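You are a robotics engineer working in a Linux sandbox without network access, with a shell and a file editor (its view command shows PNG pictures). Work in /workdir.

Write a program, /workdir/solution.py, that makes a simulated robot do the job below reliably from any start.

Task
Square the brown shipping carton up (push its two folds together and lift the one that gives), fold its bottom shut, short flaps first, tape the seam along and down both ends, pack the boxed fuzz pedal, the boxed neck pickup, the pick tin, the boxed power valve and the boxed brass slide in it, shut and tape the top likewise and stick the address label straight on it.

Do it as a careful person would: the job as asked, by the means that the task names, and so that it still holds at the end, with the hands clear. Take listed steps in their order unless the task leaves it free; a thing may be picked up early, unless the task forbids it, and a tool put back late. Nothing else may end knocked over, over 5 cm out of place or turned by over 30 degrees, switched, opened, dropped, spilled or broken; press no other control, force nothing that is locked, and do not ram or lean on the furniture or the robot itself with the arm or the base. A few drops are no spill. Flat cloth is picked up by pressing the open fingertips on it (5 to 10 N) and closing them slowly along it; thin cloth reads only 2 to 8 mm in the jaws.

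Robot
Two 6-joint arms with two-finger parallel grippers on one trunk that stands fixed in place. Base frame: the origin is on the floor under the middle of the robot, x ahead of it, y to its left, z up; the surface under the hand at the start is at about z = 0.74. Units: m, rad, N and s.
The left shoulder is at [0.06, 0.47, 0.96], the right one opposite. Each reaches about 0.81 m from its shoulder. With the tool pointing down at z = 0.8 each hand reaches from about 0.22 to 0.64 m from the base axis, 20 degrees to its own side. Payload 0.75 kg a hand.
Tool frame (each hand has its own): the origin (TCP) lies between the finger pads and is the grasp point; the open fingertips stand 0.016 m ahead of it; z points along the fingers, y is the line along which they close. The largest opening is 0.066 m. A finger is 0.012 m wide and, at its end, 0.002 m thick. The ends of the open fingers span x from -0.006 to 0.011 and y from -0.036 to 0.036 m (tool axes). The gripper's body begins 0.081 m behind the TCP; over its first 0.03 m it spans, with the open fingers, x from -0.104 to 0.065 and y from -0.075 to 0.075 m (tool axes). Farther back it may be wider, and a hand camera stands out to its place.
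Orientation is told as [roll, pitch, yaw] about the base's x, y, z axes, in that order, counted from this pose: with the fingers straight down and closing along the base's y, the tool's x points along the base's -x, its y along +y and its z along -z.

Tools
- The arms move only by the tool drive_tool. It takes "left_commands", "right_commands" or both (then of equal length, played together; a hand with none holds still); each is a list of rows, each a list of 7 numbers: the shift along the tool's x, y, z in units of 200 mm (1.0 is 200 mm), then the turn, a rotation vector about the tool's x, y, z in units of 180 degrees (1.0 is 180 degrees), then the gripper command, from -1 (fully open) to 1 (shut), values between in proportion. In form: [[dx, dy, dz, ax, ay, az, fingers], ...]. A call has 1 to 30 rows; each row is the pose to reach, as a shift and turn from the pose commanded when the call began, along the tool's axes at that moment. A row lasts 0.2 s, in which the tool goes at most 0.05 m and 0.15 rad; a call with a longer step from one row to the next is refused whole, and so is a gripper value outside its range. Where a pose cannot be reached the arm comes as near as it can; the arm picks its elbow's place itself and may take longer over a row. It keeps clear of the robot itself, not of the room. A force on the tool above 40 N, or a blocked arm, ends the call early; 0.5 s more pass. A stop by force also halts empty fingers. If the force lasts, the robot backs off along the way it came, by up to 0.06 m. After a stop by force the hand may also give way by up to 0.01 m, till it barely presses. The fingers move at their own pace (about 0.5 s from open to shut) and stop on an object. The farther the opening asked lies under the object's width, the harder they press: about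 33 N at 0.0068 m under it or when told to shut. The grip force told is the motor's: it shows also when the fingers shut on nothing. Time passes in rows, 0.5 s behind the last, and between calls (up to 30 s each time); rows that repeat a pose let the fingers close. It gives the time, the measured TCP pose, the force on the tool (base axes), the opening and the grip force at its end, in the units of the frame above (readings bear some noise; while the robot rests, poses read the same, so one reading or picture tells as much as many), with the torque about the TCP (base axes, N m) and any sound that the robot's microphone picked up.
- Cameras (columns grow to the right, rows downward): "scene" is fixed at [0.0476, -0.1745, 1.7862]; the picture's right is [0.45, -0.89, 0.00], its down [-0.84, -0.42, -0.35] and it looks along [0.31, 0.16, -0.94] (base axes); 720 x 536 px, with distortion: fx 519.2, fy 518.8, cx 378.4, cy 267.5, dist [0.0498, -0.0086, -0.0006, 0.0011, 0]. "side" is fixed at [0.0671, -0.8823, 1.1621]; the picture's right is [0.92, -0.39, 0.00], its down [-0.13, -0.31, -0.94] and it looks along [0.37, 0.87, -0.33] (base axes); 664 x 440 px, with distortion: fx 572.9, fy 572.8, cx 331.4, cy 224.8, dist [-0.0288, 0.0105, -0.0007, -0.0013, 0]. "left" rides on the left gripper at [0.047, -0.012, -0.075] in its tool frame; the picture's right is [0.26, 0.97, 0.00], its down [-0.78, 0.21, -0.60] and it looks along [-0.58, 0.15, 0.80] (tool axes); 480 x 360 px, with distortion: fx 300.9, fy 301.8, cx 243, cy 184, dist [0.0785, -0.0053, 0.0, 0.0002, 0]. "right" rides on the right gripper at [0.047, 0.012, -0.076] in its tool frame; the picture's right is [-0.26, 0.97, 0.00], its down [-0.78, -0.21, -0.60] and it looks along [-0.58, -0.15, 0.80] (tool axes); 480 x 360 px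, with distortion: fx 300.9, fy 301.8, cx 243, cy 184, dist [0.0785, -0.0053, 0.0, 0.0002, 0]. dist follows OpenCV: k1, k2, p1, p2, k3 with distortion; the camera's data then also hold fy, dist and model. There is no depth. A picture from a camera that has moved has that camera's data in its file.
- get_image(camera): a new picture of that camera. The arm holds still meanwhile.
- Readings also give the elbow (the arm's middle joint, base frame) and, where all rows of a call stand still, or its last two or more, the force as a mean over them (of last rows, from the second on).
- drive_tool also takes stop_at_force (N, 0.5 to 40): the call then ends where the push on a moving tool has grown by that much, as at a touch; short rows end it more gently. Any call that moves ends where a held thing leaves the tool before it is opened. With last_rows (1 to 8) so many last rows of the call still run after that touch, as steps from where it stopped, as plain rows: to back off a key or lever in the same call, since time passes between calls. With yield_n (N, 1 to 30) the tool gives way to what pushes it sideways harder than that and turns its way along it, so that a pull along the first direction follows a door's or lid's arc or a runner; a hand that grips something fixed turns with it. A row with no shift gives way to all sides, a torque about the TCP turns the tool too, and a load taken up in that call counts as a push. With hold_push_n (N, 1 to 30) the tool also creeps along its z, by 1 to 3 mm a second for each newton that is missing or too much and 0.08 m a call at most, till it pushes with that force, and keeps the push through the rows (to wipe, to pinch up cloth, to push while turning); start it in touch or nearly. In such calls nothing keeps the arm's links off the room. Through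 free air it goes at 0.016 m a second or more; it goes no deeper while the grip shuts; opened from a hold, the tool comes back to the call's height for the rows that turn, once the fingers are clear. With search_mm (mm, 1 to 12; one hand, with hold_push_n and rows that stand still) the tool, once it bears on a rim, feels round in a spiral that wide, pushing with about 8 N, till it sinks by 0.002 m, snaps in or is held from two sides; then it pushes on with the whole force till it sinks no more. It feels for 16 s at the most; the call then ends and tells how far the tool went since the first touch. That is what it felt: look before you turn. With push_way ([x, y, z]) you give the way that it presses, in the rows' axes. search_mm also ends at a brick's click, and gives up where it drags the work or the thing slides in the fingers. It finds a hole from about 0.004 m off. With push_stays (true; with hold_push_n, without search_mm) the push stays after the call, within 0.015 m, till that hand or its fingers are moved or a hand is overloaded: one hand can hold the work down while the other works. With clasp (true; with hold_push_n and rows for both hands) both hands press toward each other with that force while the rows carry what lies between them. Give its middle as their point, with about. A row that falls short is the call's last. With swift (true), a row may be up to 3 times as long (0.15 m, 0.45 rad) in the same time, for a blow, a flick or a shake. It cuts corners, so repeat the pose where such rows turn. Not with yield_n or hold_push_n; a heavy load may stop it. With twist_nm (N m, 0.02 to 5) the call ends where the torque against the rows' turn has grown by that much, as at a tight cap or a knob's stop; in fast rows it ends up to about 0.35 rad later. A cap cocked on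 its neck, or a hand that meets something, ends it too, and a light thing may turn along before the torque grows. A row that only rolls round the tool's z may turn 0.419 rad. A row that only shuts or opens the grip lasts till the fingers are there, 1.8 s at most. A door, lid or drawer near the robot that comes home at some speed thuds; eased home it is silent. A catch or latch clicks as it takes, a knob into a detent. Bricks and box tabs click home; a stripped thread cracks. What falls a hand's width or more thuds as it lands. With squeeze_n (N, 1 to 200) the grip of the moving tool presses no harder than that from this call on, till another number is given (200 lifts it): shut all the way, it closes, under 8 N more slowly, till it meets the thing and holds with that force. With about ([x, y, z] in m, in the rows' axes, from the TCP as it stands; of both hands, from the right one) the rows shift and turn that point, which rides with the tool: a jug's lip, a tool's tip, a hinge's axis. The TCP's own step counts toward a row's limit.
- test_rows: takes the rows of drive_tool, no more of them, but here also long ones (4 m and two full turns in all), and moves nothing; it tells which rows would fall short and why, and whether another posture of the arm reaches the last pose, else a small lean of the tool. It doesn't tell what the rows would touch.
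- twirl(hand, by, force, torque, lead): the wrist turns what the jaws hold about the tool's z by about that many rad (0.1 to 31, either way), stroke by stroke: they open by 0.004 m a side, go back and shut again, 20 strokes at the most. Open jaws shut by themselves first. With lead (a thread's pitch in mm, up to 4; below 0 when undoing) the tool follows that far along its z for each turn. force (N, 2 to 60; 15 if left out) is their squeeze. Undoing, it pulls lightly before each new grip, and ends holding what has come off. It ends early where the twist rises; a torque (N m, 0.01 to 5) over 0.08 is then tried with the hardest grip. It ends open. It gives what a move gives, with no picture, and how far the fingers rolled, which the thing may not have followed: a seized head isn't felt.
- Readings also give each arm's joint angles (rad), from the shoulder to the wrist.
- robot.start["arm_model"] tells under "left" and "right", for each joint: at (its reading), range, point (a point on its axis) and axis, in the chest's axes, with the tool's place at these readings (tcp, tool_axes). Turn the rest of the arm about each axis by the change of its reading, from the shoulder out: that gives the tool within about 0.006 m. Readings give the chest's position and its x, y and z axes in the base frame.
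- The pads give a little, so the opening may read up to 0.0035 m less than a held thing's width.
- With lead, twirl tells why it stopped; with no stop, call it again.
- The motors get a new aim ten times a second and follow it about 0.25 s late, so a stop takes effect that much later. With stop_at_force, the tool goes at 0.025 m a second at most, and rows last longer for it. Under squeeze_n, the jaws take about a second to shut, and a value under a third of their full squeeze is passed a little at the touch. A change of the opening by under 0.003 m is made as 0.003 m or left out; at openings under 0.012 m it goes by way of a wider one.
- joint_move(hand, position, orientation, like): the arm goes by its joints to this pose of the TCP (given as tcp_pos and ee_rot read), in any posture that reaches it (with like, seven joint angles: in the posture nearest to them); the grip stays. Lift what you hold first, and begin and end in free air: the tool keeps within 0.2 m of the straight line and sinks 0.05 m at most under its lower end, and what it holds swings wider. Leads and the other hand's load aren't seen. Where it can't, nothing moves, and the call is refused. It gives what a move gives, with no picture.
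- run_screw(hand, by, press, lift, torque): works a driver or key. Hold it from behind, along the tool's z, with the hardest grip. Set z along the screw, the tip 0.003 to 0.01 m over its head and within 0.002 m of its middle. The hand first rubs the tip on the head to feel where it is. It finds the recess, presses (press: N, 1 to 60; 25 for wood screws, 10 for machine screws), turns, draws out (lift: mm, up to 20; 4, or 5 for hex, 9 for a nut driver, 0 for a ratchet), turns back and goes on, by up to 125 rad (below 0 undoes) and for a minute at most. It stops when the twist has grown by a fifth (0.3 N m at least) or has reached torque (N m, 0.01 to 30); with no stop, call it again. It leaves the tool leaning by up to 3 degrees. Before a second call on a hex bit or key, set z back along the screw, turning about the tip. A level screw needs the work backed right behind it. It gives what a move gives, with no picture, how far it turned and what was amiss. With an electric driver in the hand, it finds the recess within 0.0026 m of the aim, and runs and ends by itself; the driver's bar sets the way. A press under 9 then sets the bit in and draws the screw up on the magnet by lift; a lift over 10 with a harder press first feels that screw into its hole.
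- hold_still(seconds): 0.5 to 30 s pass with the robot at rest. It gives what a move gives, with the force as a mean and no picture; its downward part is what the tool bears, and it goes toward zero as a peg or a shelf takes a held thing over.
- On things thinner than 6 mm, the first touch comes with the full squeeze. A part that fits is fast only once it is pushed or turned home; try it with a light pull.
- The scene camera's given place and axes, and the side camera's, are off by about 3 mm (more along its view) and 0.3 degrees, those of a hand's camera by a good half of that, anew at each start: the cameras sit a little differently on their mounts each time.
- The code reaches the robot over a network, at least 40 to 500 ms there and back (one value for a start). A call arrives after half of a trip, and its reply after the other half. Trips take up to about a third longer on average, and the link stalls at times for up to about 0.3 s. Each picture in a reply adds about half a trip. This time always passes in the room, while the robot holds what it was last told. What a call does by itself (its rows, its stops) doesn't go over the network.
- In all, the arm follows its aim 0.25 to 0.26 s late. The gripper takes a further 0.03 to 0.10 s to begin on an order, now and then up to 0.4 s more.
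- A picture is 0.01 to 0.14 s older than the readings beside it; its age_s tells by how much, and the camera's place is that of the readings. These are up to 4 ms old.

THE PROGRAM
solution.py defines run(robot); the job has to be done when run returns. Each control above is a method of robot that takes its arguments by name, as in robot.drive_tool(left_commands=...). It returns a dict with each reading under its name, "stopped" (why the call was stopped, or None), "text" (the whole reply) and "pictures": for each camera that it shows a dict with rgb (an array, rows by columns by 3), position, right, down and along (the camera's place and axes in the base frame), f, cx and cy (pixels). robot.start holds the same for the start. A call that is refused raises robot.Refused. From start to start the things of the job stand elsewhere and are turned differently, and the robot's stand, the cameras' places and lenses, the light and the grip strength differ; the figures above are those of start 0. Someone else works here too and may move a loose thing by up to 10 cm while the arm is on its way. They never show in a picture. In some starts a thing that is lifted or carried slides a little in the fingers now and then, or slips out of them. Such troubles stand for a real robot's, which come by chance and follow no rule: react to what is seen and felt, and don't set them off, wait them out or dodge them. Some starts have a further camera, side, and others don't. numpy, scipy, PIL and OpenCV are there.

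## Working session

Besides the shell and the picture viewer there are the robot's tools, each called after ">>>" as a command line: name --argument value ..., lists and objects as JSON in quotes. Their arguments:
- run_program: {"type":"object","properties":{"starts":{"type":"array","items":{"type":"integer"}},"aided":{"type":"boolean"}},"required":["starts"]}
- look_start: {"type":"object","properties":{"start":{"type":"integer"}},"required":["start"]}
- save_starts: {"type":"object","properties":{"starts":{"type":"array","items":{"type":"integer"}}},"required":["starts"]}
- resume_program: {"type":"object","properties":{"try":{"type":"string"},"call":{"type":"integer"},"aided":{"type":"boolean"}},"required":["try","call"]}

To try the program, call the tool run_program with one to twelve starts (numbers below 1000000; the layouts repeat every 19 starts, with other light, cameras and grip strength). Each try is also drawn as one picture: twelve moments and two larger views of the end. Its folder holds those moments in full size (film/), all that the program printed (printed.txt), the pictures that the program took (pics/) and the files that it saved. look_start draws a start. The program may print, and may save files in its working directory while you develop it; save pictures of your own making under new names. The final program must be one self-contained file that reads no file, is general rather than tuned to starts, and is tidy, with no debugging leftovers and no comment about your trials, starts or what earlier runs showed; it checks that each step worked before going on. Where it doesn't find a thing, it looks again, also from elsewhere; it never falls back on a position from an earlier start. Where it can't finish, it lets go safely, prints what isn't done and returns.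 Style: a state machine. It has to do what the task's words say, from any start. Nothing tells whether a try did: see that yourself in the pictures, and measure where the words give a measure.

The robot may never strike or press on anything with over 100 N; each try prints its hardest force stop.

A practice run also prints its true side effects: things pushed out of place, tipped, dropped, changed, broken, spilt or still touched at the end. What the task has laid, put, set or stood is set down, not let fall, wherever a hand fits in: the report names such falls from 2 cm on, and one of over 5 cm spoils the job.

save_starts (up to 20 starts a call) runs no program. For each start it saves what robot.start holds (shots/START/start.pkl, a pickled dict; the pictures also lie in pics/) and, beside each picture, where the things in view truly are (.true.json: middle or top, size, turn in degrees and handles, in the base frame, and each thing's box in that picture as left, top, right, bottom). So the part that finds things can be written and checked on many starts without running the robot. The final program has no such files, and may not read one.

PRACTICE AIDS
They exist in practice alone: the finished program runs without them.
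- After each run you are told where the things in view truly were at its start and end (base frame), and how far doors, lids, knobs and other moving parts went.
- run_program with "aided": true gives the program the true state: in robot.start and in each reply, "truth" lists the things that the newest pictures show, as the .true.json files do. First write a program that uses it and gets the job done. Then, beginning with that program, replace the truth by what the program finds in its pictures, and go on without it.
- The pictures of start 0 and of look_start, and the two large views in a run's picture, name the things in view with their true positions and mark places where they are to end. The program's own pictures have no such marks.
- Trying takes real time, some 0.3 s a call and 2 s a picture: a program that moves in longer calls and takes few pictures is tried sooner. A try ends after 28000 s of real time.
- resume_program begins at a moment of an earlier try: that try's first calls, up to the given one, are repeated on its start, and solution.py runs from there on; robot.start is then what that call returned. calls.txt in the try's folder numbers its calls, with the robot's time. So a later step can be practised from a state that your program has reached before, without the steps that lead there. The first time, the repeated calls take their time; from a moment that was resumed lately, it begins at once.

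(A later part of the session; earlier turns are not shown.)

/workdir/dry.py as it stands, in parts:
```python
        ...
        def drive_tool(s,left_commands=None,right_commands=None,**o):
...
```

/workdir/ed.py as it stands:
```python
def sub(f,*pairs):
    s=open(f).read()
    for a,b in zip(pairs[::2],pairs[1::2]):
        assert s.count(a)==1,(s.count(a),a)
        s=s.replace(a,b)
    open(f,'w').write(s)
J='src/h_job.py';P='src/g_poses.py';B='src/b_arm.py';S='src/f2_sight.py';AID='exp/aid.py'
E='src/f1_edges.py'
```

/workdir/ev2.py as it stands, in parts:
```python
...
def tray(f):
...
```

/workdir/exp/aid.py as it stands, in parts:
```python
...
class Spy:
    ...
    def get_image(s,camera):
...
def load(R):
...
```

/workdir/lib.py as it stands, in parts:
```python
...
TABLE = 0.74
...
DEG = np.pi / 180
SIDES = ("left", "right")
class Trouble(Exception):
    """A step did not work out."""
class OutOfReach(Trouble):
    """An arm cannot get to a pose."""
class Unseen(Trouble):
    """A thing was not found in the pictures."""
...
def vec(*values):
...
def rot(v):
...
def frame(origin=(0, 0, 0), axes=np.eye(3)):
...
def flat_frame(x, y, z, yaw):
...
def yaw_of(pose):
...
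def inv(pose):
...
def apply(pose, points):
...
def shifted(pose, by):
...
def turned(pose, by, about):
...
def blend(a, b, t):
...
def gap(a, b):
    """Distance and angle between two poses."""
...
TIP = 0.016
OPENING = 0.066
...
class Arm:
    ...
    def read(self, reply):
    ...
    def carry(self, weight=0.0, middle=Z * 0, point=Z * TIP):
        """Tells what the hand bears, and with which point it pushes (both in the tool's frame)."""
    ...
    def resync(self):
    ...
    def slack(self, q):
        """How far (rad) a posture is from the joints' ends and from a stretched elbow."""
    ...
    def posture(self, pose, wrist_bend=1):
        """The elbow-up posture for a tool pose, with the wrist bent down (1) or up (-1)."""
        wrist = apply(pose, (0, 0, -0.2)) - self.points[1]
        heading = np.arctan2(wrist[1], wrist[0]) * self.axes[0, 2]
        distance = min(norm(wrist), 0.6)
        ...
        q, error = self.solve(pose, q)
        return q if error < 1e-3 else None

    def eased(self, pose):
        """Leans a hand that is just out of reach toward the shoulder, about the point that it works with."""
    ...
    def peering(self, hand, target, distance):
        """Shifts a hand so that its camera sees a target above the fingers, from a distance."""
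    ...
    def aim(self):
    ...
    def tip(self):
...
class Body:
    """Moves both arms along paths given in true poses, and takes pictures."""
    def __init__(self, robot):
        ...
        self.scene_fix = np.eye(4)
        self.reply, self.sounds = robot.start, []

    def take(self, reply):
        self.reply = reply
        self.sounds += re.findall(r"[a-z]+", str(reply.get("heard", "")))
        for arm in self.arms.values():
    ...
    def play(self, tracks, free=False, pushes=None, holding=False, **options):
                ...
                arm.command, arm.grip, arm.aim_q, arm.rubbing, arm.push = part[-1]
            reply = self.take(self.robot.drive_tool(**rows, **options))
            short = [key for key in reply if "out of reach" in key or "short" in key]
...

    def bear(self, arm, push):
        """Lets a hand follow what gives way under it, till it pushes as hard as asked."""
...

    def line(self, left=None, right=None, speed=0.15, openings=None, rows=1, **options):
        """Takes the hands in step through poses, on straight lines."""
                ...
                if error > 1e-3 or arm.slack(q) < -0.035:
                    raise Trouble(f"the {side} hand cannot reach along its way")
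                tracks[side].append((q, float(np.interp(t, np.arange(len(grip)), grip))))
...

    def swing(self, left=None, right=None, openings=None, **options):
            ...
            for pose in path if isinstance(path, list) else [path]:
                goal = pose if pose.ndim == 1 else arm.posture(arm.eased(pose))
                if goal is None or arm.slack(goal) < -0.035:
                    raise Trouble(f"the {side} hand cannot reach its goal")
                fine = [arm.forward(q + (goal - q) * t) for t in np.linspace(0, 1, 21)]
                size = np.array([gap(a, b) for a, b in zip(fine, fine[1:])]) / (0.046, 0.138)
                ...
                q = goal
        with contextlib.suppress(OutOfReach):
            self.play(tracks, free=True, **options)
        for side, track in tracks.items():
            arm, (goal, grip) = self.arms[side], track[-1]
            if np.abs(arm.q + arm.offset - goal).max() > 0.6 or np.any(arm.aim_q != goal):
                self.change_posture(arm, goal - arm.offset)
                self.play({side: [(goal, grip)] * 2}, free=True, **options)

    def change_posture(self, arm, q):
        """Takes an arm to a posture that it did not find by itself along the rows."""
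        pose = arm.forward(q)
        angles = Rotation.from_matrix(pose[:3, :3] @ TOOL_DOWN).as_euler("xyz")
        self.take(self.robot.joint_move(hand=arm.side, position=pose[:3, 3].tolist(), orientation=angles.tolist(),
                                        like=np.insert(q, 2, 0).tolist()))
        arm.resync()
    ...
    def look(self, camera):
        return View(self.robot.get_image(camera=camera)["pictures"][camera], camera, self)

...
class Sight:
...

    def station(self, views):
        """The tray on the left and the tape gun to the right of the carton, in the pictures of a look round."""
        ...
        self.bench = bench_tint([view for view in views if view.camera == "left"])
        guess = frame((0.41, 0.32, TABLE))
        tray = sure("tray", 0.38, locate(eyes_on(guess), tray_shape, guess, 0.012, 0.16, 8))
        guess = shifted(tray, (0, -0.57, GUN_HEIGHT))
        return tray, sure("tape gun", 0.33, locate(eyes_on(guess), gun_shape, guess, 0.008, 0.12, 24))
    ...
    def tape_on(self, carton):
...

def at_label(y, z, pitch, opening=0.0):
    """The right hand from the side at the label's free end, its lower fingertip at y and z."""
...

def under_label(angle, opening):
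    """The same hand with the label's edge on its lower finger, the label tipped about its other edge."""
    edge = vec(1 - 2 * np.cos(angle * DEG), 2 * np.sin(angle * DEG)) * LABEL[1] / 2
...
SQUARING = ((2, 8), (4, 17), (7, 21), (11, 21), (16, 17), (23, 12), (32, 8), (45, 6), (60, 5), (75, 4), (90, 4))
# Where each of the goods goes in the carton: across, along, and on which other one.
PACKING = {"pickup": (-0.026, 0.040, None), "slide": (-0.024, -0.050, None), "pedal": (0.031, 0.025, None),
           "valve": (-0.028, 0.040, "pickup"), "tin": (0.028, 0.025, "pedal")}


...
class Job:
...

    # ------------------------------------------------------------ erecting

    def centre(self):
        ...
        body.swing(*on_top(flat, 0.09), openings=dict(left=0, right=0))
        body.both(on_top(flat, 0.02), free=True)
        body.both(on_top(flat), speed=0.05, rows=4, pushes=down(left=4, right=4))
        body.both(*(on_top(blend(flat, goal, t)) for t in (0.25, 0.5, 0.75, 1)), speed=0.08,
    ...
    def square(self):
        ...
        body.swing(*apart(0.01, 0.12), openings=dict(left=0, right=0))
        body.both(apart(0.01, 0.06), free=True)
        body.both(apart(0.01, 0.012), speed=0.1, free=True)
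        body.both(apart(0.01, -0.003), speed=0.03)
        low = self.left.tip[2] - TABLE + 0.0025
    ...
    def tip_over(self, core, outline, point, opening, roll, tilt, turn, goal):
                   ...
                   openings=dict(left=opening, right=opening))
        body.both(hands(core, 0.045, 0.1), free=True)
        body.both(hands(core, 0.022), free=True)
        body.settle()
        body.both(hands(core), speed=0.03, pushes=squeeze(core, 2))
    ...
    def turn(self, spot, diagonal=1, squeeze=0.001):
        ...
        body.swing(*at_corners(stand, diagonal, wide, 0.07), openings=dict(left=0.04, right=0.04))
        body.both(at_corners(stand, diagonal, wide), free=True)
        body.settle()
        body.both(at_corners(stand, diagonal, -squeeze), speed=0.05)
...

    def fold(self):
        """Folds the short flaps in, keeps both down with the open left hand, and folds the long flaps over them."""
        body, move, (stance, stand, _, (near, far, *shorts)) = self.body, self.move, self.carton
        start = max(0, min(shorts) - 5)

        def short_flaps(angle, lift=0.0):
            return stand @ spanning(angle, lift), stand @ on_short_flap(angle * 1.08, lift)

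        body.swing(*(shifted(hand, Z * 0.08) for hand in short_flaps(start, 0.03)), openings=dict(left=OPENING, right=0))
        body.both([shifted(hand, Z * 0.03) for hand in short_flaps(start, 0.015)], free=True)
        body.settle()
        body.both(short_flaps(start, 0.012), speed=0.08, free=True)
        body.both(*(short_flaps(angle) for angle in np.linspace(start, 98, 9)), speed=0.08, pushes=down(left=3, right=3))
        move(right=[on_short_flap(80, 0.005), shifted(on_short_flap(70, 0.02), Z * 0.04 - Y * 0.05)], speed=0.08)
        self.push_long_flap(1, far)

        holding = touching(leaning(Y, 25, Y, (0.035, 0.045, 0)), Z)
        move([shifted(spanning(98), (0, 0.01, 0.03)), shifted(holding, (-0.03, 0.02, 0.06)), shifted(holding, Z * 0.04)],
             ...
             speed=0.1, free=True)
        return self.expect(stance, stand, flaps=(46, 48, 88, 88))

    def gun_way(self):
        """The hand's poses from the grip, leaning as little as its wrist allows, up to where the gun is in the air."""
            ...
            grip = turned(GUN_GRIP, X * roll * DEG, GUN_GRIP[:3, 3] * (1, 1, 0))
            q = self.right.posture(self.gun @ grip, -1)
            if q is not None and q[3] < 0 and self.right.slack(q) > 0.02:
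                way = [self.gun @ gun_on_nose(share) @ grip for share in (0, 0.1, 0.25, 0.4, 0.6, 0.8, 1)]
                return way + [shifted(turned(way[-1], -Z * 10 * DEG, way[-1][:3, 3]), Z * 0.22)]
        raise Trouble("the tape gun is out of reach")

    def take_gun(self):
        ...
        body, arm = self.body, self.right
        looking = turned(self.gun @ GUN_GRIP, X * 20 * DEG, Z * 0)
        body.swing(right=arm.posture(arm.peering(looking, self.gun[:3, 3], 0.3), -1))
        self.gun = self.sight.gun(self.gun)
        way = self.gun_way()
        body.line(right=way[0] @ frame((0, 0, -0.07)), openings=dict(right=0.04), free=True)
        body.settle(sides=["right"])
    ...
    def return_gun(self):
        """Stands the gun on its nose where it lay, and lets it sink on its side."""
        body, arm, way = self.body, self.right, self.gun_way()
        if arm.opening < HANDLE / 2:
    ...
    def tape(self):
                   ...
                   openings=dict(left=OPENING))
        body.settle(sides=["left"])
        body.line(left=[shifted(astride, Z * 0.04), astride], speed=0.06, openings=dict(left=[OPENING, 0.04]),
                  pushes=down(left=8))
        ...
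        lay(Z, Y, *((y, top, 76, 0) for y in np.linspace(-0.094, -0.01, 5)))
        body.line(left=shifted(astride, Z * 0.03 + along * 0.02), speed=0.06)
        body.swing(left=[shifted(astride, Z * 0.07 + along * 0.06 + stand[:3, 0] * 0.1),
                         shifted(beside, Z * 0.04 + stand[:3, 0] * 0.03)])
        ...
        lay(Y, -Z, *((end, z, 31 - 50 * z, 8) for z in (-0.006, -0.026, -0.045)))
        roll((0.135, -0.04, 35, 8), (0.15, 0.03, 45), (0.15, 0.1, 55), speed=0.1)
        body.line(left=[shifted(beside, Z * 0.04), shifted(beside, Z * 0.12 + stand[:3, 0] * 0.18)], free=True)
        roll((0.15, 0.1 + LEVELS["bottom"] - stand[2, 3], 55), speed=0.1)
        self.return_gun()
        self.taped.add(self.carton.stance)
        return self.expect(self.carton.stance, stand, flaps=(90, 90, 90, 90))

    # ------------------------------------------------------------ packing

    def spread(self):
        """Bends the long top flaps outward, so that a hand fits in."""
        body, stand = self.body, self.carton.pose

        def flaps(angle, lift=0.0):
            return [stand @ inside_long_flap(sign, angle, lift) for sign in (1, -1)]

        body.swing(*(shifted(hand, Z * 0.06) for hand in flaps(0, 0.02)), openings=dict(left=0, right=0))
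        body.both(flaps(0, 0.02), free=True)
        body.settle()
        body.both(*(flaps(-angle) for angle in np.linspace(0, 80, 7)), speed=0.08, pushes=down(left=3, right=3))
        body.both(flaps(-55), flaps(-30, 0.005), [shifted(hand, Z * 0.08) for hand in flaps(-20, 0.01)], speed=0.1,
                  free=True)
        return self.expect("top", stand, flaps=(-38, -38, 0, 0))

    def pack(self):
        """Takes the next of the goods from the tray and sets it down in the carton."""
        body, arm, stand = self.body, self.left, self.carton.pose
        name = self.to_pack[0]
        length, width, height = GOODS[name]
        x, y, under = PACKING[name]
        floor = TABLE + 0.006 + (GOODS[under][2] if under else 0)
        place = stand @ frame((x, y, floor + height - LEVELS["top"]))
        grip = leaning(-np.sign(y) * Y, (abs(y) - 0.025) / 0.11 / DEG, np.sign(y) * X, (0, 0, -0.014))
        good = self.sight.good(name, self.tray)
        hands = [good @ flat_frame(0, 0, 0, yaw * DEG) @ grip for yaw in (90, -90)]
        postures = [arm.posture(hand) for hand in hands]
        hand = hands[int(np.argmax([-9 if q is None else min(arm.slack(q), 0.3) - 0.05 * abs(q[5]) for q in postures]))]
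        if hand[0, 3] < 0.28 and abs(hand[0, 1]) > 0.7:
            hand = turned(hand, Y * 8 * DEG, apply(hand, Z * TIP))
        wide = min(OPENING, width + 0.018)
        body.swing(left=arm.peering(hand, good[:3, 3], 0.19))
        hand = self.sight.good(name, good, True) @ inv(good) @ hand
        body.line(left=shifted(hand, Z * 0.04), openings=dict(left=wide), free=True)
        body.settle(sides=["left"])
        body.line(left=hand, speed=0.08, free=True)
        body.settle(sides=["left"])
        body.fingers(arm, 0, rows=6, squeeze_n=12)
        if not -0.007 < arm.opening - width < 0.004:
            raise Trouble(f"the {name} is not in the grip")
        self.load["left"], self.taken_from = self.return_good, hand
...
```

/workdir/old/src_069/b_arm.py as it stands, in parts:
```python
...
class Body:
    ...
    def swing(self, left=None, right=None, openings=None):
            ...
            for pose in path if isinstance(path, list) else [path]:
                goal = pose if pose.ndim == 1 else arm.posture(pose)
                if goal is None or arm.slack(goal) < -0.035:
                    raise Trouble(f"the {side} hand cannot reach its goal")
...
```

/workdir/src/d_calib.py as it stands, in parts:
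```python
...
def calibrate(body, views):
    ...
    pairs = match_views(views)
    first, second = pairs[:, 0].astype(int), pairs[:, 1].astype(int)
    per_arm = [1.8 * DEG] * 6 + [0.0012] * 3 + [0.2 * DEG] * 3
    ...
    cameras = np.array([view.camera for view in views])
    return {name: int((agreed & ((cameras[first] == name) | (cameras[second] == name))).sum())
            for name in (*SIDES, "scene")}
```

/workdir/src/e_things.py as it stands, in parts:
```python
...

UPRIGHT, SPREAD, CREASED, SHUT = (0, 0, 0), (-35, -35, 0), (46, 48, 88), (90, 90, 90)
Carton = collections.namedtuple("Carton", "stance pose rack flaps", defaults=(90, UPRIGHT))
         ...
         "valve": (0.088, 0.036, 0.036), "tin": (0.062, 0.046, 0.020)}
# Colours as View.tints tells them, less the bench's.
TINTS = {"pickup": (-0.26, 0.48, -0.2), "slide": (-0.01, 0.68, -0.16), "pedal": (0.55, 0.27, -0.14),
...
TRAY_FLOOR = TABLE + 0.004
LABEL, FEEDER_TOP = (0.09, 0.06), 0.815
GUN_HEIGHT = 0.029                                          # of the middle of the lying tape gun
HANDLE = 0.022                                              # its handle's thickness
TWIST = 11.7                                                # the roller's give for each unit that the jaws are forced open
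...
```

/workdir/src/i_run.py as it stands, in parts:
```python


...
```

View /workdir/v/a.png

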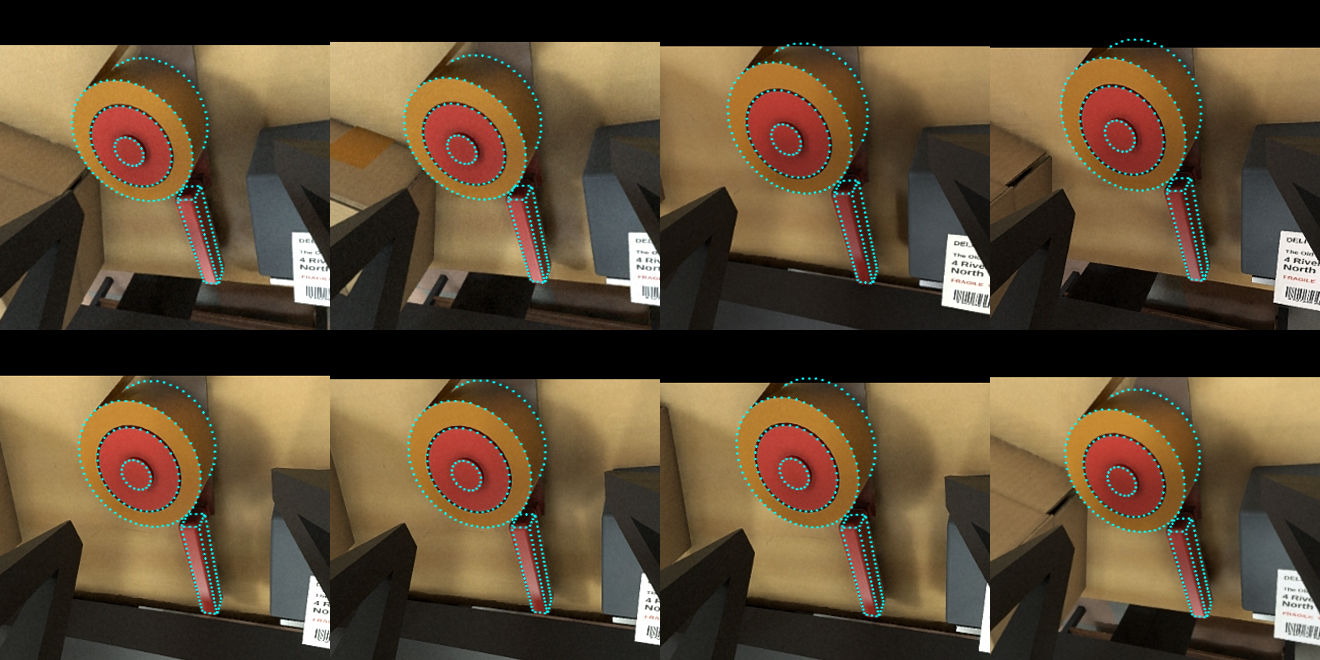

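```bash
cd /workdir; python3 - <<'E'
from ed import *
# ---- arms
sub(B,'''        """The elbow-up posture for a tool pose, with the wrist bent down (1) or up (-1)."""
''','''        """The elbow-up posture for a tool pose, with the wrist bent down (1) or up (-1)."""
        pose = self.eased(pose)
''','''        return q if error < 1e-3 else None
''','''        if error > 1e-3 or self.slack(q) < -0.035:
            raise OutOfReach(f"the {self.side} hand cannot reach its goal")
        return q
''','''                goal = pose if pose.ndim == 1 else arm.posture(arm.eased(pose))
                if goal is None or arm.slack(goal) < -0.035:
                    raise Trouble(f"the {side} hand cannot reach its goal")
''','''                goal = pose if pose.ndim == 1 else arm.posture(pose)
''','''raise Trouble(f"the {side} hand cannot reach along its way")''','''raise OutOfReach(f"the {side} hand cannot reach along its way")''',
'''        self.reply, self.sounds = robot.start, []

    def take(self, reply):
        self.reply = reply
        self.sounds +=''','''        self.sounds = []

    def call(self, control, **arguments):
        try:
            return getattr(self.robot, control)(**arguments)
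        except self.robot.Refused as refusal:
            raise Trouble(str(refusal)) from refusal

    def take(self, reply):
        self.sounds +=''','''self.take(self.robot.drive_tool(**rows, **options))''','''self.take(self.call("drive_tool", **rows, **options))''',
'''        self.take(self.robot.joint_move(hand=arm.side, position=pose[:3, 3].tolist(), orientation=angles.tolist(),
                                        like=np.insert(q, 2, 0).tolist()))''','''        self.take(self.call("joint_move", hand=arm.side, position=pose[:3, 3].tolist(), orientation=angles.tolist(),
                            like=np.insert(q, 2, 0).tolist()))''','''self.robot.get_image(camera=camera)["pictures"]''','''self.call("get_image", camera=camera)["pictures"]''')
s=open(B).read();a=s.index('    def bear(');b=s.index('    def line(')
s=s[:a]+'''    def lower(self, arm, pose, **options):
        """Goes down to a pose in short steps till something holds the hand up, and tells how far above it that is."""
        start = arm.aim
        for share in np.linspace(0, 1, int(gap(start, pose)[0] / 0.014) + 2)[1:]:
            self.line(**{arm.side: blend(start, pose, share)}, speed=0.07, **options)
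            if arm.miss[2] > 0.006:
                break
        return arm.tip[2] - apply(pose, Z * TIP)[2]

'''+s[b:]
open(B,'w').write(s)
sub('src/d_calib.py','''    first, second = pairs''','''    if len(pairs) < 100:
        raise Unseen("the cameras do not see the bench")
    first, second = pairs''','''    return {name: int((agreed & ((cameras[first] == name) | (cameras[second] == name))).sum())
            for name in (*SIDES, "scene")}

''','''    if min((agreed & ((cameras[first] == side) | (cameras[second] == side))).sum() for side in SIDES) < 200:
        raise Unseen("the cameras do not agree")
''')
sub('src/e_things.py','''LABEL, FEEDER_TOP = (0.09, 0.06), 0.815
''','''LABEL, FEEDER_TOP = (0.09, 0.06), 0.815
LABEL_PLACE = flat_frame(-0.036, 0, 0.001, -90 * DEG)       # on the near top flap, as the card at the bench shows it
''')
sub(P,'''def under_label(''','''def on_label(along, lift=0.0):
    """The left hand's fingertips on the label."""
    toward = vec(-0.6, 0.8, 0)
    return touching(leaning(toward, 30, np.cross(toward, Z), (along, 0, lift)), Z)


def under_label(''','''    """The same hand with the label's edge''','''    """The right hand with the label's edge''','''def at_label(''','''def on_good(name):
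    """The left hand round one of the goods; near the carton's ends it leans toward the middle."""
    along = PACKING[name][1]
    return leaning(-np.sign(along) * Y, (abs(along) - 0.025) / 0.11 / DEG, np.sign(along) * X, (0, 0, -0.015))


def at_label(''')
sub('src/e_things.py','''# Colours as''','''# Where each of the goods goes in the carton: across, along, and on which other one.
PACKING = {"pickup": (-0.026, 0.040, None), "slide": (-0.024, -0.050, None), "pedal": (0.031, 0.025, None),
           "valve": (-0.028, 0.040, "pickup"), "tin": (0.028, 0.025, "pedal")}
# Colours as''')

s=open(J).read()
a=s.index('# Where each of the goods goes');b=s.index('    # ------------------------------------------------------------ erecting')
s=s[:a]+'''# Shifts of the viewpoint for looking again, and from the tray to the parts of the bench where a lost box may lie.
ASIDES = [vec(x, y, 0) for x, y in ((0, 0), (-0.04, 0.05), (0.04, -0.05), (-0.04, -0.05), (0.04, 0.05))]
ROUND_TRAY = [vec(x, y, 0) for x, y in ((0, 0), (0.05, -0.05), (-0.08, -0.12), (-0.08, 0.12), (0.12, 0.12), (0.12, -0.2))]


def down(**forces):
    return {side: -Z * force for side, force in forces.items()}


def seek(look, asides=ASIDES):
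    """Looks from one place after another, till what is sought is seen."""
    for aside in asides:
        try:
            return look(aside)
        except (Unseen, OutOfReach) as trouble:
            last = trouble
    raise Unseen(last)


class Job:
    """The state machine: each state does one step and returns the next state."""

    def __init__(self, robot):
        self.body = Body(robot)
        self.left, self.right = self.body.left, self.body.right
        self.sight = Sight(self.body)
        self.tray = self.spots = self.gun = self.gun_home = self.carton = self.expected = self.taken_from = None
        self.folded, self.strips, self.taped = set(), collections.Counter(), set()      # by stance
        self.to_pack, self.heights, self.label = list(PACKING), dict.fromkeys((None, *PACKING), 0), "unused"
        self.load = {}      # for a hand that holds something: the state that deals with it after a mishap

    def expect(self, stance, pose, **shape):
        self.expected = Carton(stance, flat_frame(*pose[:2, 3], LEVELS[stance], yaw_of(pose)), **shape)
        return self.inspect

    def placed(self, spot, across=0.02, along=0.02, turn=10):
        miss = inv(self.spots[spot]) @ self.carton.pose
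        return abs(miss[0, 3]) < across and abs(miss[1, 3]) < along and abs(yaw_of(miss)) < turn * DEG

    def watching(self, aside):
        """Both hands up where their cameras look at the carton from either side."""
        target = np.minimum(self.expected.pose[:3, 3] + aside, (0.45, 9, 0.86))
        return [arm.peering(leaning(arm.sign * Y, 25, arm.sign * X), target, 0.47 - (target[2] - TABLE) / 5)
                for arm in (self.left, self.right)]

    def look_at_carton(self, aside):
        self.body.swing(*self.watching(aside), openings={side: OPENING for side in SIDES if side not in self.load})
        possible = {stance: SHUT if stance in self.taped else CREASED if stance in self.folded else UPRIGHT
                    for stance in (("bottom", "side", "top") if self.taped else ("tube", "bottom"))}
        return self.sight.carton(self.expected._replace(pose=shifted(self.expected.pose, 2 * aside)), possible)

    # ------------------------------------------------------------ looking and deciding

    def survey(self):
        """Looks round to calibrate the arms, and lays out the work spots between the tray and the tape gun."""
        body = self.body
        body.swing(*(leaning(Y, 0, Y, (0.27, sign * 0.58, 1.06)) for sign in (1, -1)),
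                   openings=dict(left=OPENING, right=OPENING))
        views = [body.look("scene")]
        for angles in LOOK_ROUND:
            body.swing(vec(*angles), vec(*angles))
            views += [body.look(side) for side in SIDES]
        calibrate(body, views)
        self.tray, self.gun = seek(lambda aside: self.sight.station(views, 2 * aside))
        x, y = self.tray[:2, 3]
        middle = max(0.38, x - 0.06), np.clip(0, y - 0.375, y - 0.255), TABLE
        self.spots = {"flat": flat_frame(max(0.325, x - 0.09), y - 0.305, TABLE, 0),
                      "bottom": flat_frame(*middle, 0), "taping": flat_frame(*middle, TAPING_YAW),
                      "top": flat_frame(max(0.335, x - 0.11), min(0.06, y - 0.256), TABLE, 0)}
        return self.expect("tube", flat_frame(x, y - 0.325, TABLE, 0), rack=2)

    def inspect(self):
        """Looks at the carton and goes on with the step that it is ready for."""
        self.carton = self.expected = seek(self.look_at_carton)
        stance, _, rack, (near, far, _) = self.carton
        if stance == "tube":
            if rack > 68:
                return self.stand_up
            return self.square if rack > 10 or self.placed("flat", 0.015, 0.006, 3) else self.centre
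        if stance == "side":
            return self.set_upright
        if min(near, far) > 36:
            self.folded.add(stance)
        if self.strips[stance] > 1 or self.strips[stance] and self.sight.tape_on(self.carton):
            self.taped.add(stance)
        if stance in self.taped:
            if stance == "top":
                return self.see_to_label
            return self.lay_down if self.placed("bottom") else self.turn_back
        if stance in self.folded:
            return self.tape if self.placed("taping", 0.015, 0.015, 6) else self.turn_to_tape
        if stance == "bottom" and abs(rack - 90) > 5.5 or not (
                self.placed(stance, 0.04, 0.04, 17) if max(near, far) < -15 else self.placed(stance)):
            return self.true_up
        if stance == "top" and self.to_pack:
            return self.take_good if max(near, far) < -22 else self.spread
        return self.spread if near > 15 or 15 < far < 36 else self.fold

    def see_to_label(self):
        if "right" in self.load:
            return self.stick_label
        if self.label == "unused":
            return self.take_label if self.placed("taping", 0.025, 0.025, 10) else self.turn_to_tape
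        if self.label == "laid":
            return self.press_label
        if self.sight.label_on(self.carton.pose @ LABEL_PLACE):
            self.label = "straight"
        return self.report

    def recover(self):
        """Backs the hands off what they touch, and sees to what they hold before anything else."""
        for arm in (self.left, self.right):
            arm.resync()
        for side, arm in sorted(self.body.arms.items(), key=lambda item: item[0] in self.load):
            with contextlib.suppress(Trouble):
                if side not in self.load:
                    self.body.fingers(arm, arm.opening + 0.012)
                    self.body.line(**{side: arm.aim @ frame((0, 0, -0.05))}, speed=0.06)
            with contextlib.suppress(Trouble):
                rise = Z * np.clip(1.06 - arm.aim[2, 3], 0.02, 0.25)
                self.body.line(**{side: [shifted(arm.aim, rise * 0.7), shifted(arm.aim, rise + arm.sign * Y * 0.08)]},
                               speed=0.1)
        return next(iter(self.load.values()), self.inspect if self.spots else self.survey)

    def give_up(self):
        """Puts back what the hands hold, or else sets it down where it is, and draws them clear."""
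        for side in list(self.load):
            arm = self.body.arms[side]
            with contextlib.suppress(Trouble):
                self.load[side]()
            if self.load.pop(side, None):
                with contextlib.suppress(Trouble):
                    self.body.lower(arm, shifted(arm.aim, Z * (TABLE - arm.tip[2])))
            arm.carry()
        self.recover()
        return self.report

    def report(self):
        steps = {"squaring the carton": self.carton and self.carton.stance != "tube",
                 "shutting and taping the bottom": "bottom" in self.taped,
                 "packing the " + ", ".join(self.to_pack): not self.to_pack,
                 "shutting and taping the top": "top" in self.taped,
                 "sticking the label on straight": self.label == "straight"}
        undone = [step for step, done in steps.items() if not done]
        print("Not done: " + "; ".join(undone) + "." if undone else "The carton is packed, taped and labelled.")

'''+s[b:]
a=s.index('    def spread(self):')
s=s[:a]+'''    def spread(self):
        """Bends the long flaps outward, so that a hand fits in between them."""
        body, (stance, stand, _, (near, far, short)) = self.body, self.carton

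        def flaps(angle, lift=0.0, inward=0.0):
            return [stand @ inside_long_flap(sign, angle + inward * max(0, now), lift) for sign, now in ((1, far), (-1, near))]

        body.swing(*(shifted(hand, Z * 0.06) for hand in flaps(0, 0.02, 1)), openings=dict(left=0, right=0))
        self.sight.check_unmoved(self.carton)
        body.both(flaps(0, 0.02, 1), free=True)
        body.settle()
        body.both(*(flaps(-angle) for angle in np.linspace(0, 80, 7)), speed=0.08, pushes=down(left=3, right=3))
        body.both(flaps(-55), flaps(-30, 0.005), [shifted(hand, Z * 0.08) for hand in flaps(-20, 0.01)], speed=0.1,
                  free=True)
        return self.expect(stance, stand, flaps=(-35, -35, short))

    def look_for_good(self, aside):
        middle = self.tray[:3, 3] + aside
        self.body.swing(left=self.left.peering(leaning(Y, 30, X), middle, 0.36))
        return self.sight.good(self.to_pack[0], middle)

    def grip_on(self, good):
        """The handier of the two ways to grip one of the goods, in its frame."""
        arm, choices = self.left, []
        for yaw in (90, -90):
            hand = good.pose @ flat_frame(0, 0, 0, yaw * DEG) @ on_good(self.to_pack[0])
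            if hand[0, 3] < 0.28 and abs(hand[0, 1]) > 0.7:
                hand = turned(hand, Y * 8 * DEG, apply(hand, Z * TIP))
            with contextlib.suppress(OutOfReach):
                q = arm.posture(hand)
                choices.append((min(arm.slack(q), 0.3) - 0.05 * abs(q[5]), inv(good.pose) @ hand))
        if not choices:
            raise OutOfReach(f"the {self.to_pack[0]} is out of reach")
        return max(choices, key=lambda choice: choice[0])[1]

    def take_good(self):
        """Picks up the next of the goods, unless it has slipped into the carton already."""
        body, arm, name = self.body, self.left, self.to_pack[0]
        try:
            good = seek(self.look_for_good, ROUND_TRAY)
        except Unseen:
            body.swing(left=arm.peering(leaning(Y, 40, X), self.carton.pose[:3, 3], 0.26))
            if not self.sight.good_inside(name, self.carton.pose):
                raise
            self.to_pack.pop(0)
            return self.inspect
        grip = self.grip_on(good)
        body.swing(left=arm.peering(good.pose @ grip, good.pose[:3, 3], 0.19))
        good = self.sight.good_close_by(name, good)
        hand = good.pose @ grip
        body.line(left=shifted(hand, Z * 0.03), openings=dict(left=min(OPENING, good.size[1] + 0.018)), free=True)
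        body.settle(sides=["left"])
        if body.lower(arm, hand) > 0.007:
            raise Trouble(f"the fingers do not get round the {name}")
        body.fingers(arm, 0, rows=6, squeeze_n=12)
        width, self.heights[name] = sorted(GOODS[name][1:], key=lambda side: abs(side - 0.001 - arm.opening))
        if not -0.007 < arm.opening - width < 0.004:
            raise Trouble(f"the {name} is not in the grip")
        self.load["left"], self.taken_from = self.return_good, hand
        body.line(left=shifted(hand, Z * 0.08), holding=True)
        return self.stow_good

    def stow_good(self):
        """Sets what the left hand holds down at its place in the carton."""
        body, arm, name = self.body, self.left, self.to_pack[0]
        (x, y, under), width, grip = PACKING[name], arm.opening, on_good(name)
        floor = TABLE + 0.006 + self.heights[under]
        place = self.carton.pose @ frame((x, y, floor + self.heights[name] - LEVELS["top"]))
        tilt = np.sign(x) * (0 if under else 9) * DEG
        hand = shifted(place @ frame(axes=rot(-Y * tilt)) @ grip, Z * (0.002 + abs(tilt) * width / 2))
        above = place @ shifted(turned(grip, -X * 8 * DEG, Z * 0), (-x / 2, 0, LEVELS["top"] + FLAP + 0.015 - floor))
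        body.swing(left=[shifted(above, Y * 0.2), above], holding=True)
        self.sight.check_unmoved(self.carton)
        body.line(left=shifted(hand, Z * 0.065), holding=True, free=True)
        body.settle(0.002, sides=["left"])
        short = body.lower(arm, hand, holding=True)
        if arm.opening < 0.015:
            raise Trouble(f"the {name} has slipped out")
        if place[2, 3] + short > LEVELS["top"] - 0.008:
            raise Trouble(f"the {name} finds no room in the carton")
        del self.load["left"]
        self.to_pack.pop(0)
        arm.aim_q = arm.q + arm.offset
        body.fingers(arm, min(OPENING, width + 0.01), rows=4)
        body.line(left=[shifted(hand, Z * 0.065), above], speed=0.1)
        return self.inspect

    def return_good(self):
        body, arm, hand = self.body, self.left, self.taken_from
        if arm.opening > 0.015:
            body.swing(left=[shifted(hand, Z * 0.2), shifted(hand, Z * 0.06)])
            body.lower(arm, hand)
        del self.load["left"]
        body.fingers(arm, arm.opening + 0.012, rows=4)
        body.line(left=shifted(arm.aim, Z * 0.05), speed=0.1)
        return self.inspect

    # ------------------------------------------------------------ labelling

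    def look_for_label(self, aside):
        guess = frame((*(self.tray[:2, 3] + aside[:2] - (0.068, 0.722)), FEEDER_TOP))
        self.body.swing(right=self.right.peering(leaning(-Y, 30, -X), guess[:3, 3], 0.28))
        return self.sight.label(guess, 0.09)

    def take_label(self):
        """Gets a finger under the label's free corner, tips it up, and pinches it off the feeder."""
        body, label = self.body, seek(self.look_for_label)
        beside = shifted(under_label(0, 0.036), -Y * 0.022)
        body.swing(right=[label @ shifted(beside, Z * 0.13), label @ shifted(beside, Z * 0.05 - Y * 0.04)])
        label = self.sight.label(label, 0.025)
        body.line(right=[label @ shifted(beside, Z * 0.03), label @ beside], speed=0.06, free=True,
                  openings=dict(right=0.036))
        body.settle(sides=["right"])
        body.line(right=label @ under_label(0, 0.036), speed=0.03)
        body.line(right=[label @ under_label(8, 0.028), label @ under_label(15, 0.02)], speed=0.03, rows=4,
                  openings=dict(right=[0.028, 0.02]))
        body.line(right=label @ under_label(20, 0), rows=5, openings=dict(right=[0]), squeeze_n=200)
        self.load["right"] = self.inspect
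        body.line(right=[label @ under_label(42, 0), shifted(label @ under_label(42, 0), Z * 0.1)], speed=0.06)
        return self.inspect

    def stick_label(self):
        """Sees how the label hangs in the right hand, lays it in its place, and holds it there with the left."""
        body, arm, place = self.body, self.right, self.carton.pose @ LABEL_PLACE

        def look(aside):
            body.swing(left=self.watching(aside)[0])
            return self.sight.held_label(place @ frame(Z * 0.037, rot(-X * 14 * DEG)))

        body.swing(right=[arm.posture(place @ at_label(-0.014, z, 10), -1) for z in (0.16, 0.043)])
        body.settle(sides=["right"])
        self.sight.check_unmoved(self.carton)
        try:
            seen = seek(look)
        except Unseen:
            del self.load["right"]
            raise
        hand = place @ inv(flat_frame(*seen[:2, 3], place[2, 3] + 0.04, yaw_of(seen))) @ arm.aim
        body.swing(left=shifted(place @ on_label(0.015, 0.12), Y * 0.08), openings=dict(left=0.04))
        body.line(right=shifted(hand, Z * 0.02), speed=0.05, free=True)
        body.settle(sides=["right"])
        body.line(right=hand, speed=0.03)
        body.line(left=place @ on_label(0.015, 0.025), free=True)
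        body.settle(sides=["left"])
        body.line(left=place @ on_label(0.015), speed=0.04, pushes=down(left=7))
        del self.load["right"]
        self.label = "laid"
        body.line(right=shifted(hand, Z * 0.007), rows=4, openings=dict(right=[0.016]))
        body.line(right=shifted(arm.aim, -place[:3, 1] * 0.035), speed=0.03)
        body.line(right=shifted(arm.aim, Z * 0.12 - place[:3, 1] * 0.05), free=True)
        return self.press_label

    def press_label(self):
        body, arm, place = self.body, self.left, self.carton.pose @ LABEL_PLACE
        for along in (-0.005, -0.025, -0.042, 0.028, 0.042):
            body.line(left=[shifted(arm.aim, Z * 0.015), place @ on_label(along, 0.015)], speed=0.08,
                      openings=dict(left=0.04))
            body.line(left=place @ on_label(along), speed=0.05, rows=3, pushes=down(left=7))
        self.label = "pressed"
        body.line(left=[shifted(arm.aim, Z * 0.03), shifted(arm.aim, Z * 0.1 + Y * 0.08)], speed=0.08)
        return self.inspect
'''
open(J,'w').write(s)
sub(J,'''        body.both(on_top(flat, 0.02), free=True)
''','''        self.sight.check_unmoved(self.carton)
        body.both(on_top(flat, 0.02), free=True)
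''','''        body.both(apart(0.01, 0.06), free=True)
''','''        body.both(apart(0.01, 0.06), free=True)
        self.sight.check_unmoved(self.carton)
''','''        body.both(hands(core, 0.045, 0.1), free=True)
''','''        body.both(hands(core, 0.045, 0.1), free=True)
        self.sight.check_unmoved(self.carton)
''','''        body.both(at_corners(stand, diagonal, wide), free=True)
''','''        self.sight.check_unmoved(self.carton)
        body.both(at_corners(stand, diagonal, wide), free=True)
''','''    def fold(self):
        """Folds the short flaps in, keeps both down with the open left hand, and folds the long flaps over them."""
        body, move, (stance, stand, _, (near, far, *shorts)) = self.body, self.move, self.carton
        start = max(0, min(shorts) - 5)

        def short_flaps(angle, lift=0.0):
            return stand @ spanning(angle, lift), stand @ on_short_flap(angle * 1.08, lift)

        body.swing(*(shifted(hand, Z * 0.08) for hand in short_flaps(start, 0.03)), openings=dict(left=OPENING, right=0))
        body.both([shifted(hand, Z * 0.03) for hand in short_flaps(start, 0.015)], free=True)
        body.settle()
        body.both(short_flaps(start, 0.012), speed=0.08, free=True)
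        body.both(*(short_flaps(angle) for angle in np.linspace(start, 98, 9)), speed=0.08, pushes=down(left=3, right=3))
        move(right=[on_short_flap(80, 0.005), shifted(on_short_flap(70, 0.02), Z * 0.04 - Y * 0.05)], speed=0.08)
        self.push_long_flap(1, far)

''','''    def fold_short_flaps(self):
        """Folds the short flaps in, and keeps both down with the open left hand."""
        body, stand = self.body, self.carton.pose

        def hands(angle, lift=0.0):
            return stand @ spanning(angle, lift), stand @ on_short_flap(angle * 1.08, lift)

        body.swing(*(shifted(hand, Z * 0.08) for hand in hands(0, 0.03)), openings=dict(left=OPENING, right=0))
        self.sight.check_unmoved(self.carton)
        body.both([shifted(hand, Z * 0.03) for hand in hands(0, 0.015)], free=True)
        body.settle()
        body.both(hands(0, 0.012), speed=0.08, free=True)
        body.both(*(hands(angle) for angle in np.linspace(0, 98, 9)), speed=0.08, pushes=down(left=3, right=3))
        self.move(right=[on_short_flap(80, 0.005), shifted(on_short_flap(70, 0.02), Z * 0.04 - Y * 0.05)], speed=0.08)

    def fold(self):
        """Folds the far long flap over the short ones and holds it down while the near one is folded."""
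        body, move, (stance, stand, _, (near, far, _)) = self.body, self.move, self.carton
        if far < 36:
            self.fold_short_flaps()
        else:
            body.swing(shifted(stand @ spanning(98), Z * 0.12), shifted(stand @ on_long_flap(1, far), Z * 0.1 - Y * 0.07),
                       openings=dict(left=OPENING, right=0))
        self.push_long_flap(1, far)
''','flaps=(46, 48, 88, 88))','flaps=CREASED)','''    def gun_way(self):''','''    # ------------------------------------------------------------ taping

    def gun_way(self, gun):''','''            q = self.right.posture(self.gun @ grip, -1)
            if q is not None and q[3] < 0 and self.right.slack(q) > 0.02:
                way = [self.gun @ gun_on_nose(share) @ grip for share in (0, 0.1, 0.25, 0.4, 0.6, 0.8, 1)]
                return way + [shifted(turned(way[-1], -Z * 10 * DEG, way[-1][:3, 3]), Z * 0.22)]
        raise Trouble("the tape gun is out of reach")
''','''            with contextlib.suppress(OutOfReach):
                q = self.right.posture(gun @ grip, -1)
                if q[3] < 0 and self.right.slack(q) > 0.02:
                    way = [gun @ gun_on_nose(share) @ grip for share in (0, 0.1, 0.25, 0.4, 0.6, 0.8, 1)]
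                    return way + [shifted(turned(way[-1], -Z * 10 * DEG, way[-1][:3, 3]), Z * 0.22)]
        raise OutOfReach("the tape gun is out of reach")

    def look_for_gun(self, aside):
        guess, arm = shifted(self.gun, aside), self.right
        looking = turned(frame() @ GUN_GRIP, X * 20 * DEG, Z * 0)
        self.body.swing(right=arm.posture(arm.peering(looking, guess[:3, 3], 0.3), -1))
        return self.sight.gun(guess)
'''.replace('frame() @ ',''),'''        looking = turned(self.gun @ GUN_GRIP, X * 20 * DEG, Z * 0)
        body.swing(right=arm.posture(arm.peering(looking, self.gun[:3, 3], 0.3), -1))
        self.gun = self.sight.gun(self.gun)
        way = self.gun_way()
''','''        self.gun = seek(self.look_for_gun)
        if self.gun_home is None:
            self.gun_home = self.gun
        way = self.gun_way(self.gun)
''','''self.body, self.right, self.gun_way()''','''self.body, self.right, self.gun_way(shifted(self.gun_home, -Y * 0.005))''','''        body.settle(sides=["left"])
        body.line(left=[shifted(astride, Z * 0.04), astride]''','''        self.sight.check_unmoved(self.carton)
        body.settle(sides=["left"])
        body.line(left=[shifted(astride, Z * 0.04), astride]''','''        self.return_gun()
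        self.taped.add(self.carton.stance)
        return self.expect(self.carton.stance, stand, flaps=(90, 90, 90, 90))
''','''        return self.return_gun
''','''        roll((0.135, -0.04, 35, 8),''','''        self.strips[self.carton.stance] += 1
        roll((0.135, -0.04, 35, 8),''','''        body.line(left=shifted(astride, Z * 0.03 + along * 0.02), speed=0.06)
''','''        self.expect(self.carton.stance, stand, flaps=SHUT)
        body.line(left=shifted(astride, Z * 0.03 + along * 0.02), speed=0.06)
''')
sub(S,'def station(self, views):','def station(self, views, aside):','guess = frame((0.41, 0.32, TABLE))','guess = frame(vec(0.41, 0.32, TABLE) + aside)','guess = shifted(tray, (0, -0.57, GUN_HEIGHT))','guess = shifted(tray, vec(0, -0.57, GUN_HEIGHT) + aside)')
sub('src/e_things.py','UPRIGHT, SPREAD, CREASED, SHUT = (0, 0, 0), (-35, -35, 0), ','UPRIGHT, CREASED, SHUT = (0, 0, 0), ')
open('src/i_run.py','w').write('''

MOST_MISHAPS = 14
MOST_VISITS = {"inspect": 70, "recover": 20, "take_good": 12, "stow_good": 10}     # for each other state 7


def run(robot):
    job, visits = Job(robot), collections.Counter()
    state = job.survey
    while state:
        name = state.__name__
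        visits[name] += 1
        if name != "report" and (visits[name] > MOST_VISITS.get(name, 7) or visits["recover"] > MOST_MISHAPS):
            state = job.give_up
        try:
            state = state()
        except Trouble as trouble:
            print(f"{name}: {trouble}")
            state = job.recover
''')
E
sed -i 's/"recover": 20, /"recover": 14, /; /^MOST_MISHAPS/d; s/if name != "report" and (visits\[name\] > MOST_VISITS.get(name, 7) or visits\["recover"\] > MOST_MISHAPS):/if visits[name] > MOST_VISITS.get(name, 7):/' src/i_run.py; cat src/i_run.py; python3 build.py; python3 -c "import lib"
```

```text
MOST_VISITS = {"inspect": 70, "recover": 14, "take_good": 12, "stow_good": 10}     # for each other state 7


def run(robot):
    job, visits = Job(robot), collections.Counter()
    state = job.survey
    while state:
        name = state.__name__
        visits[name] += 1
        if visits[name] > MOST_VISITS.get(name, 7):
            state = job.give_up
        try:
            state = state()
        except Trouble as trouble:
            print(f"{name}: {trouble}")
            state = job.recover
```

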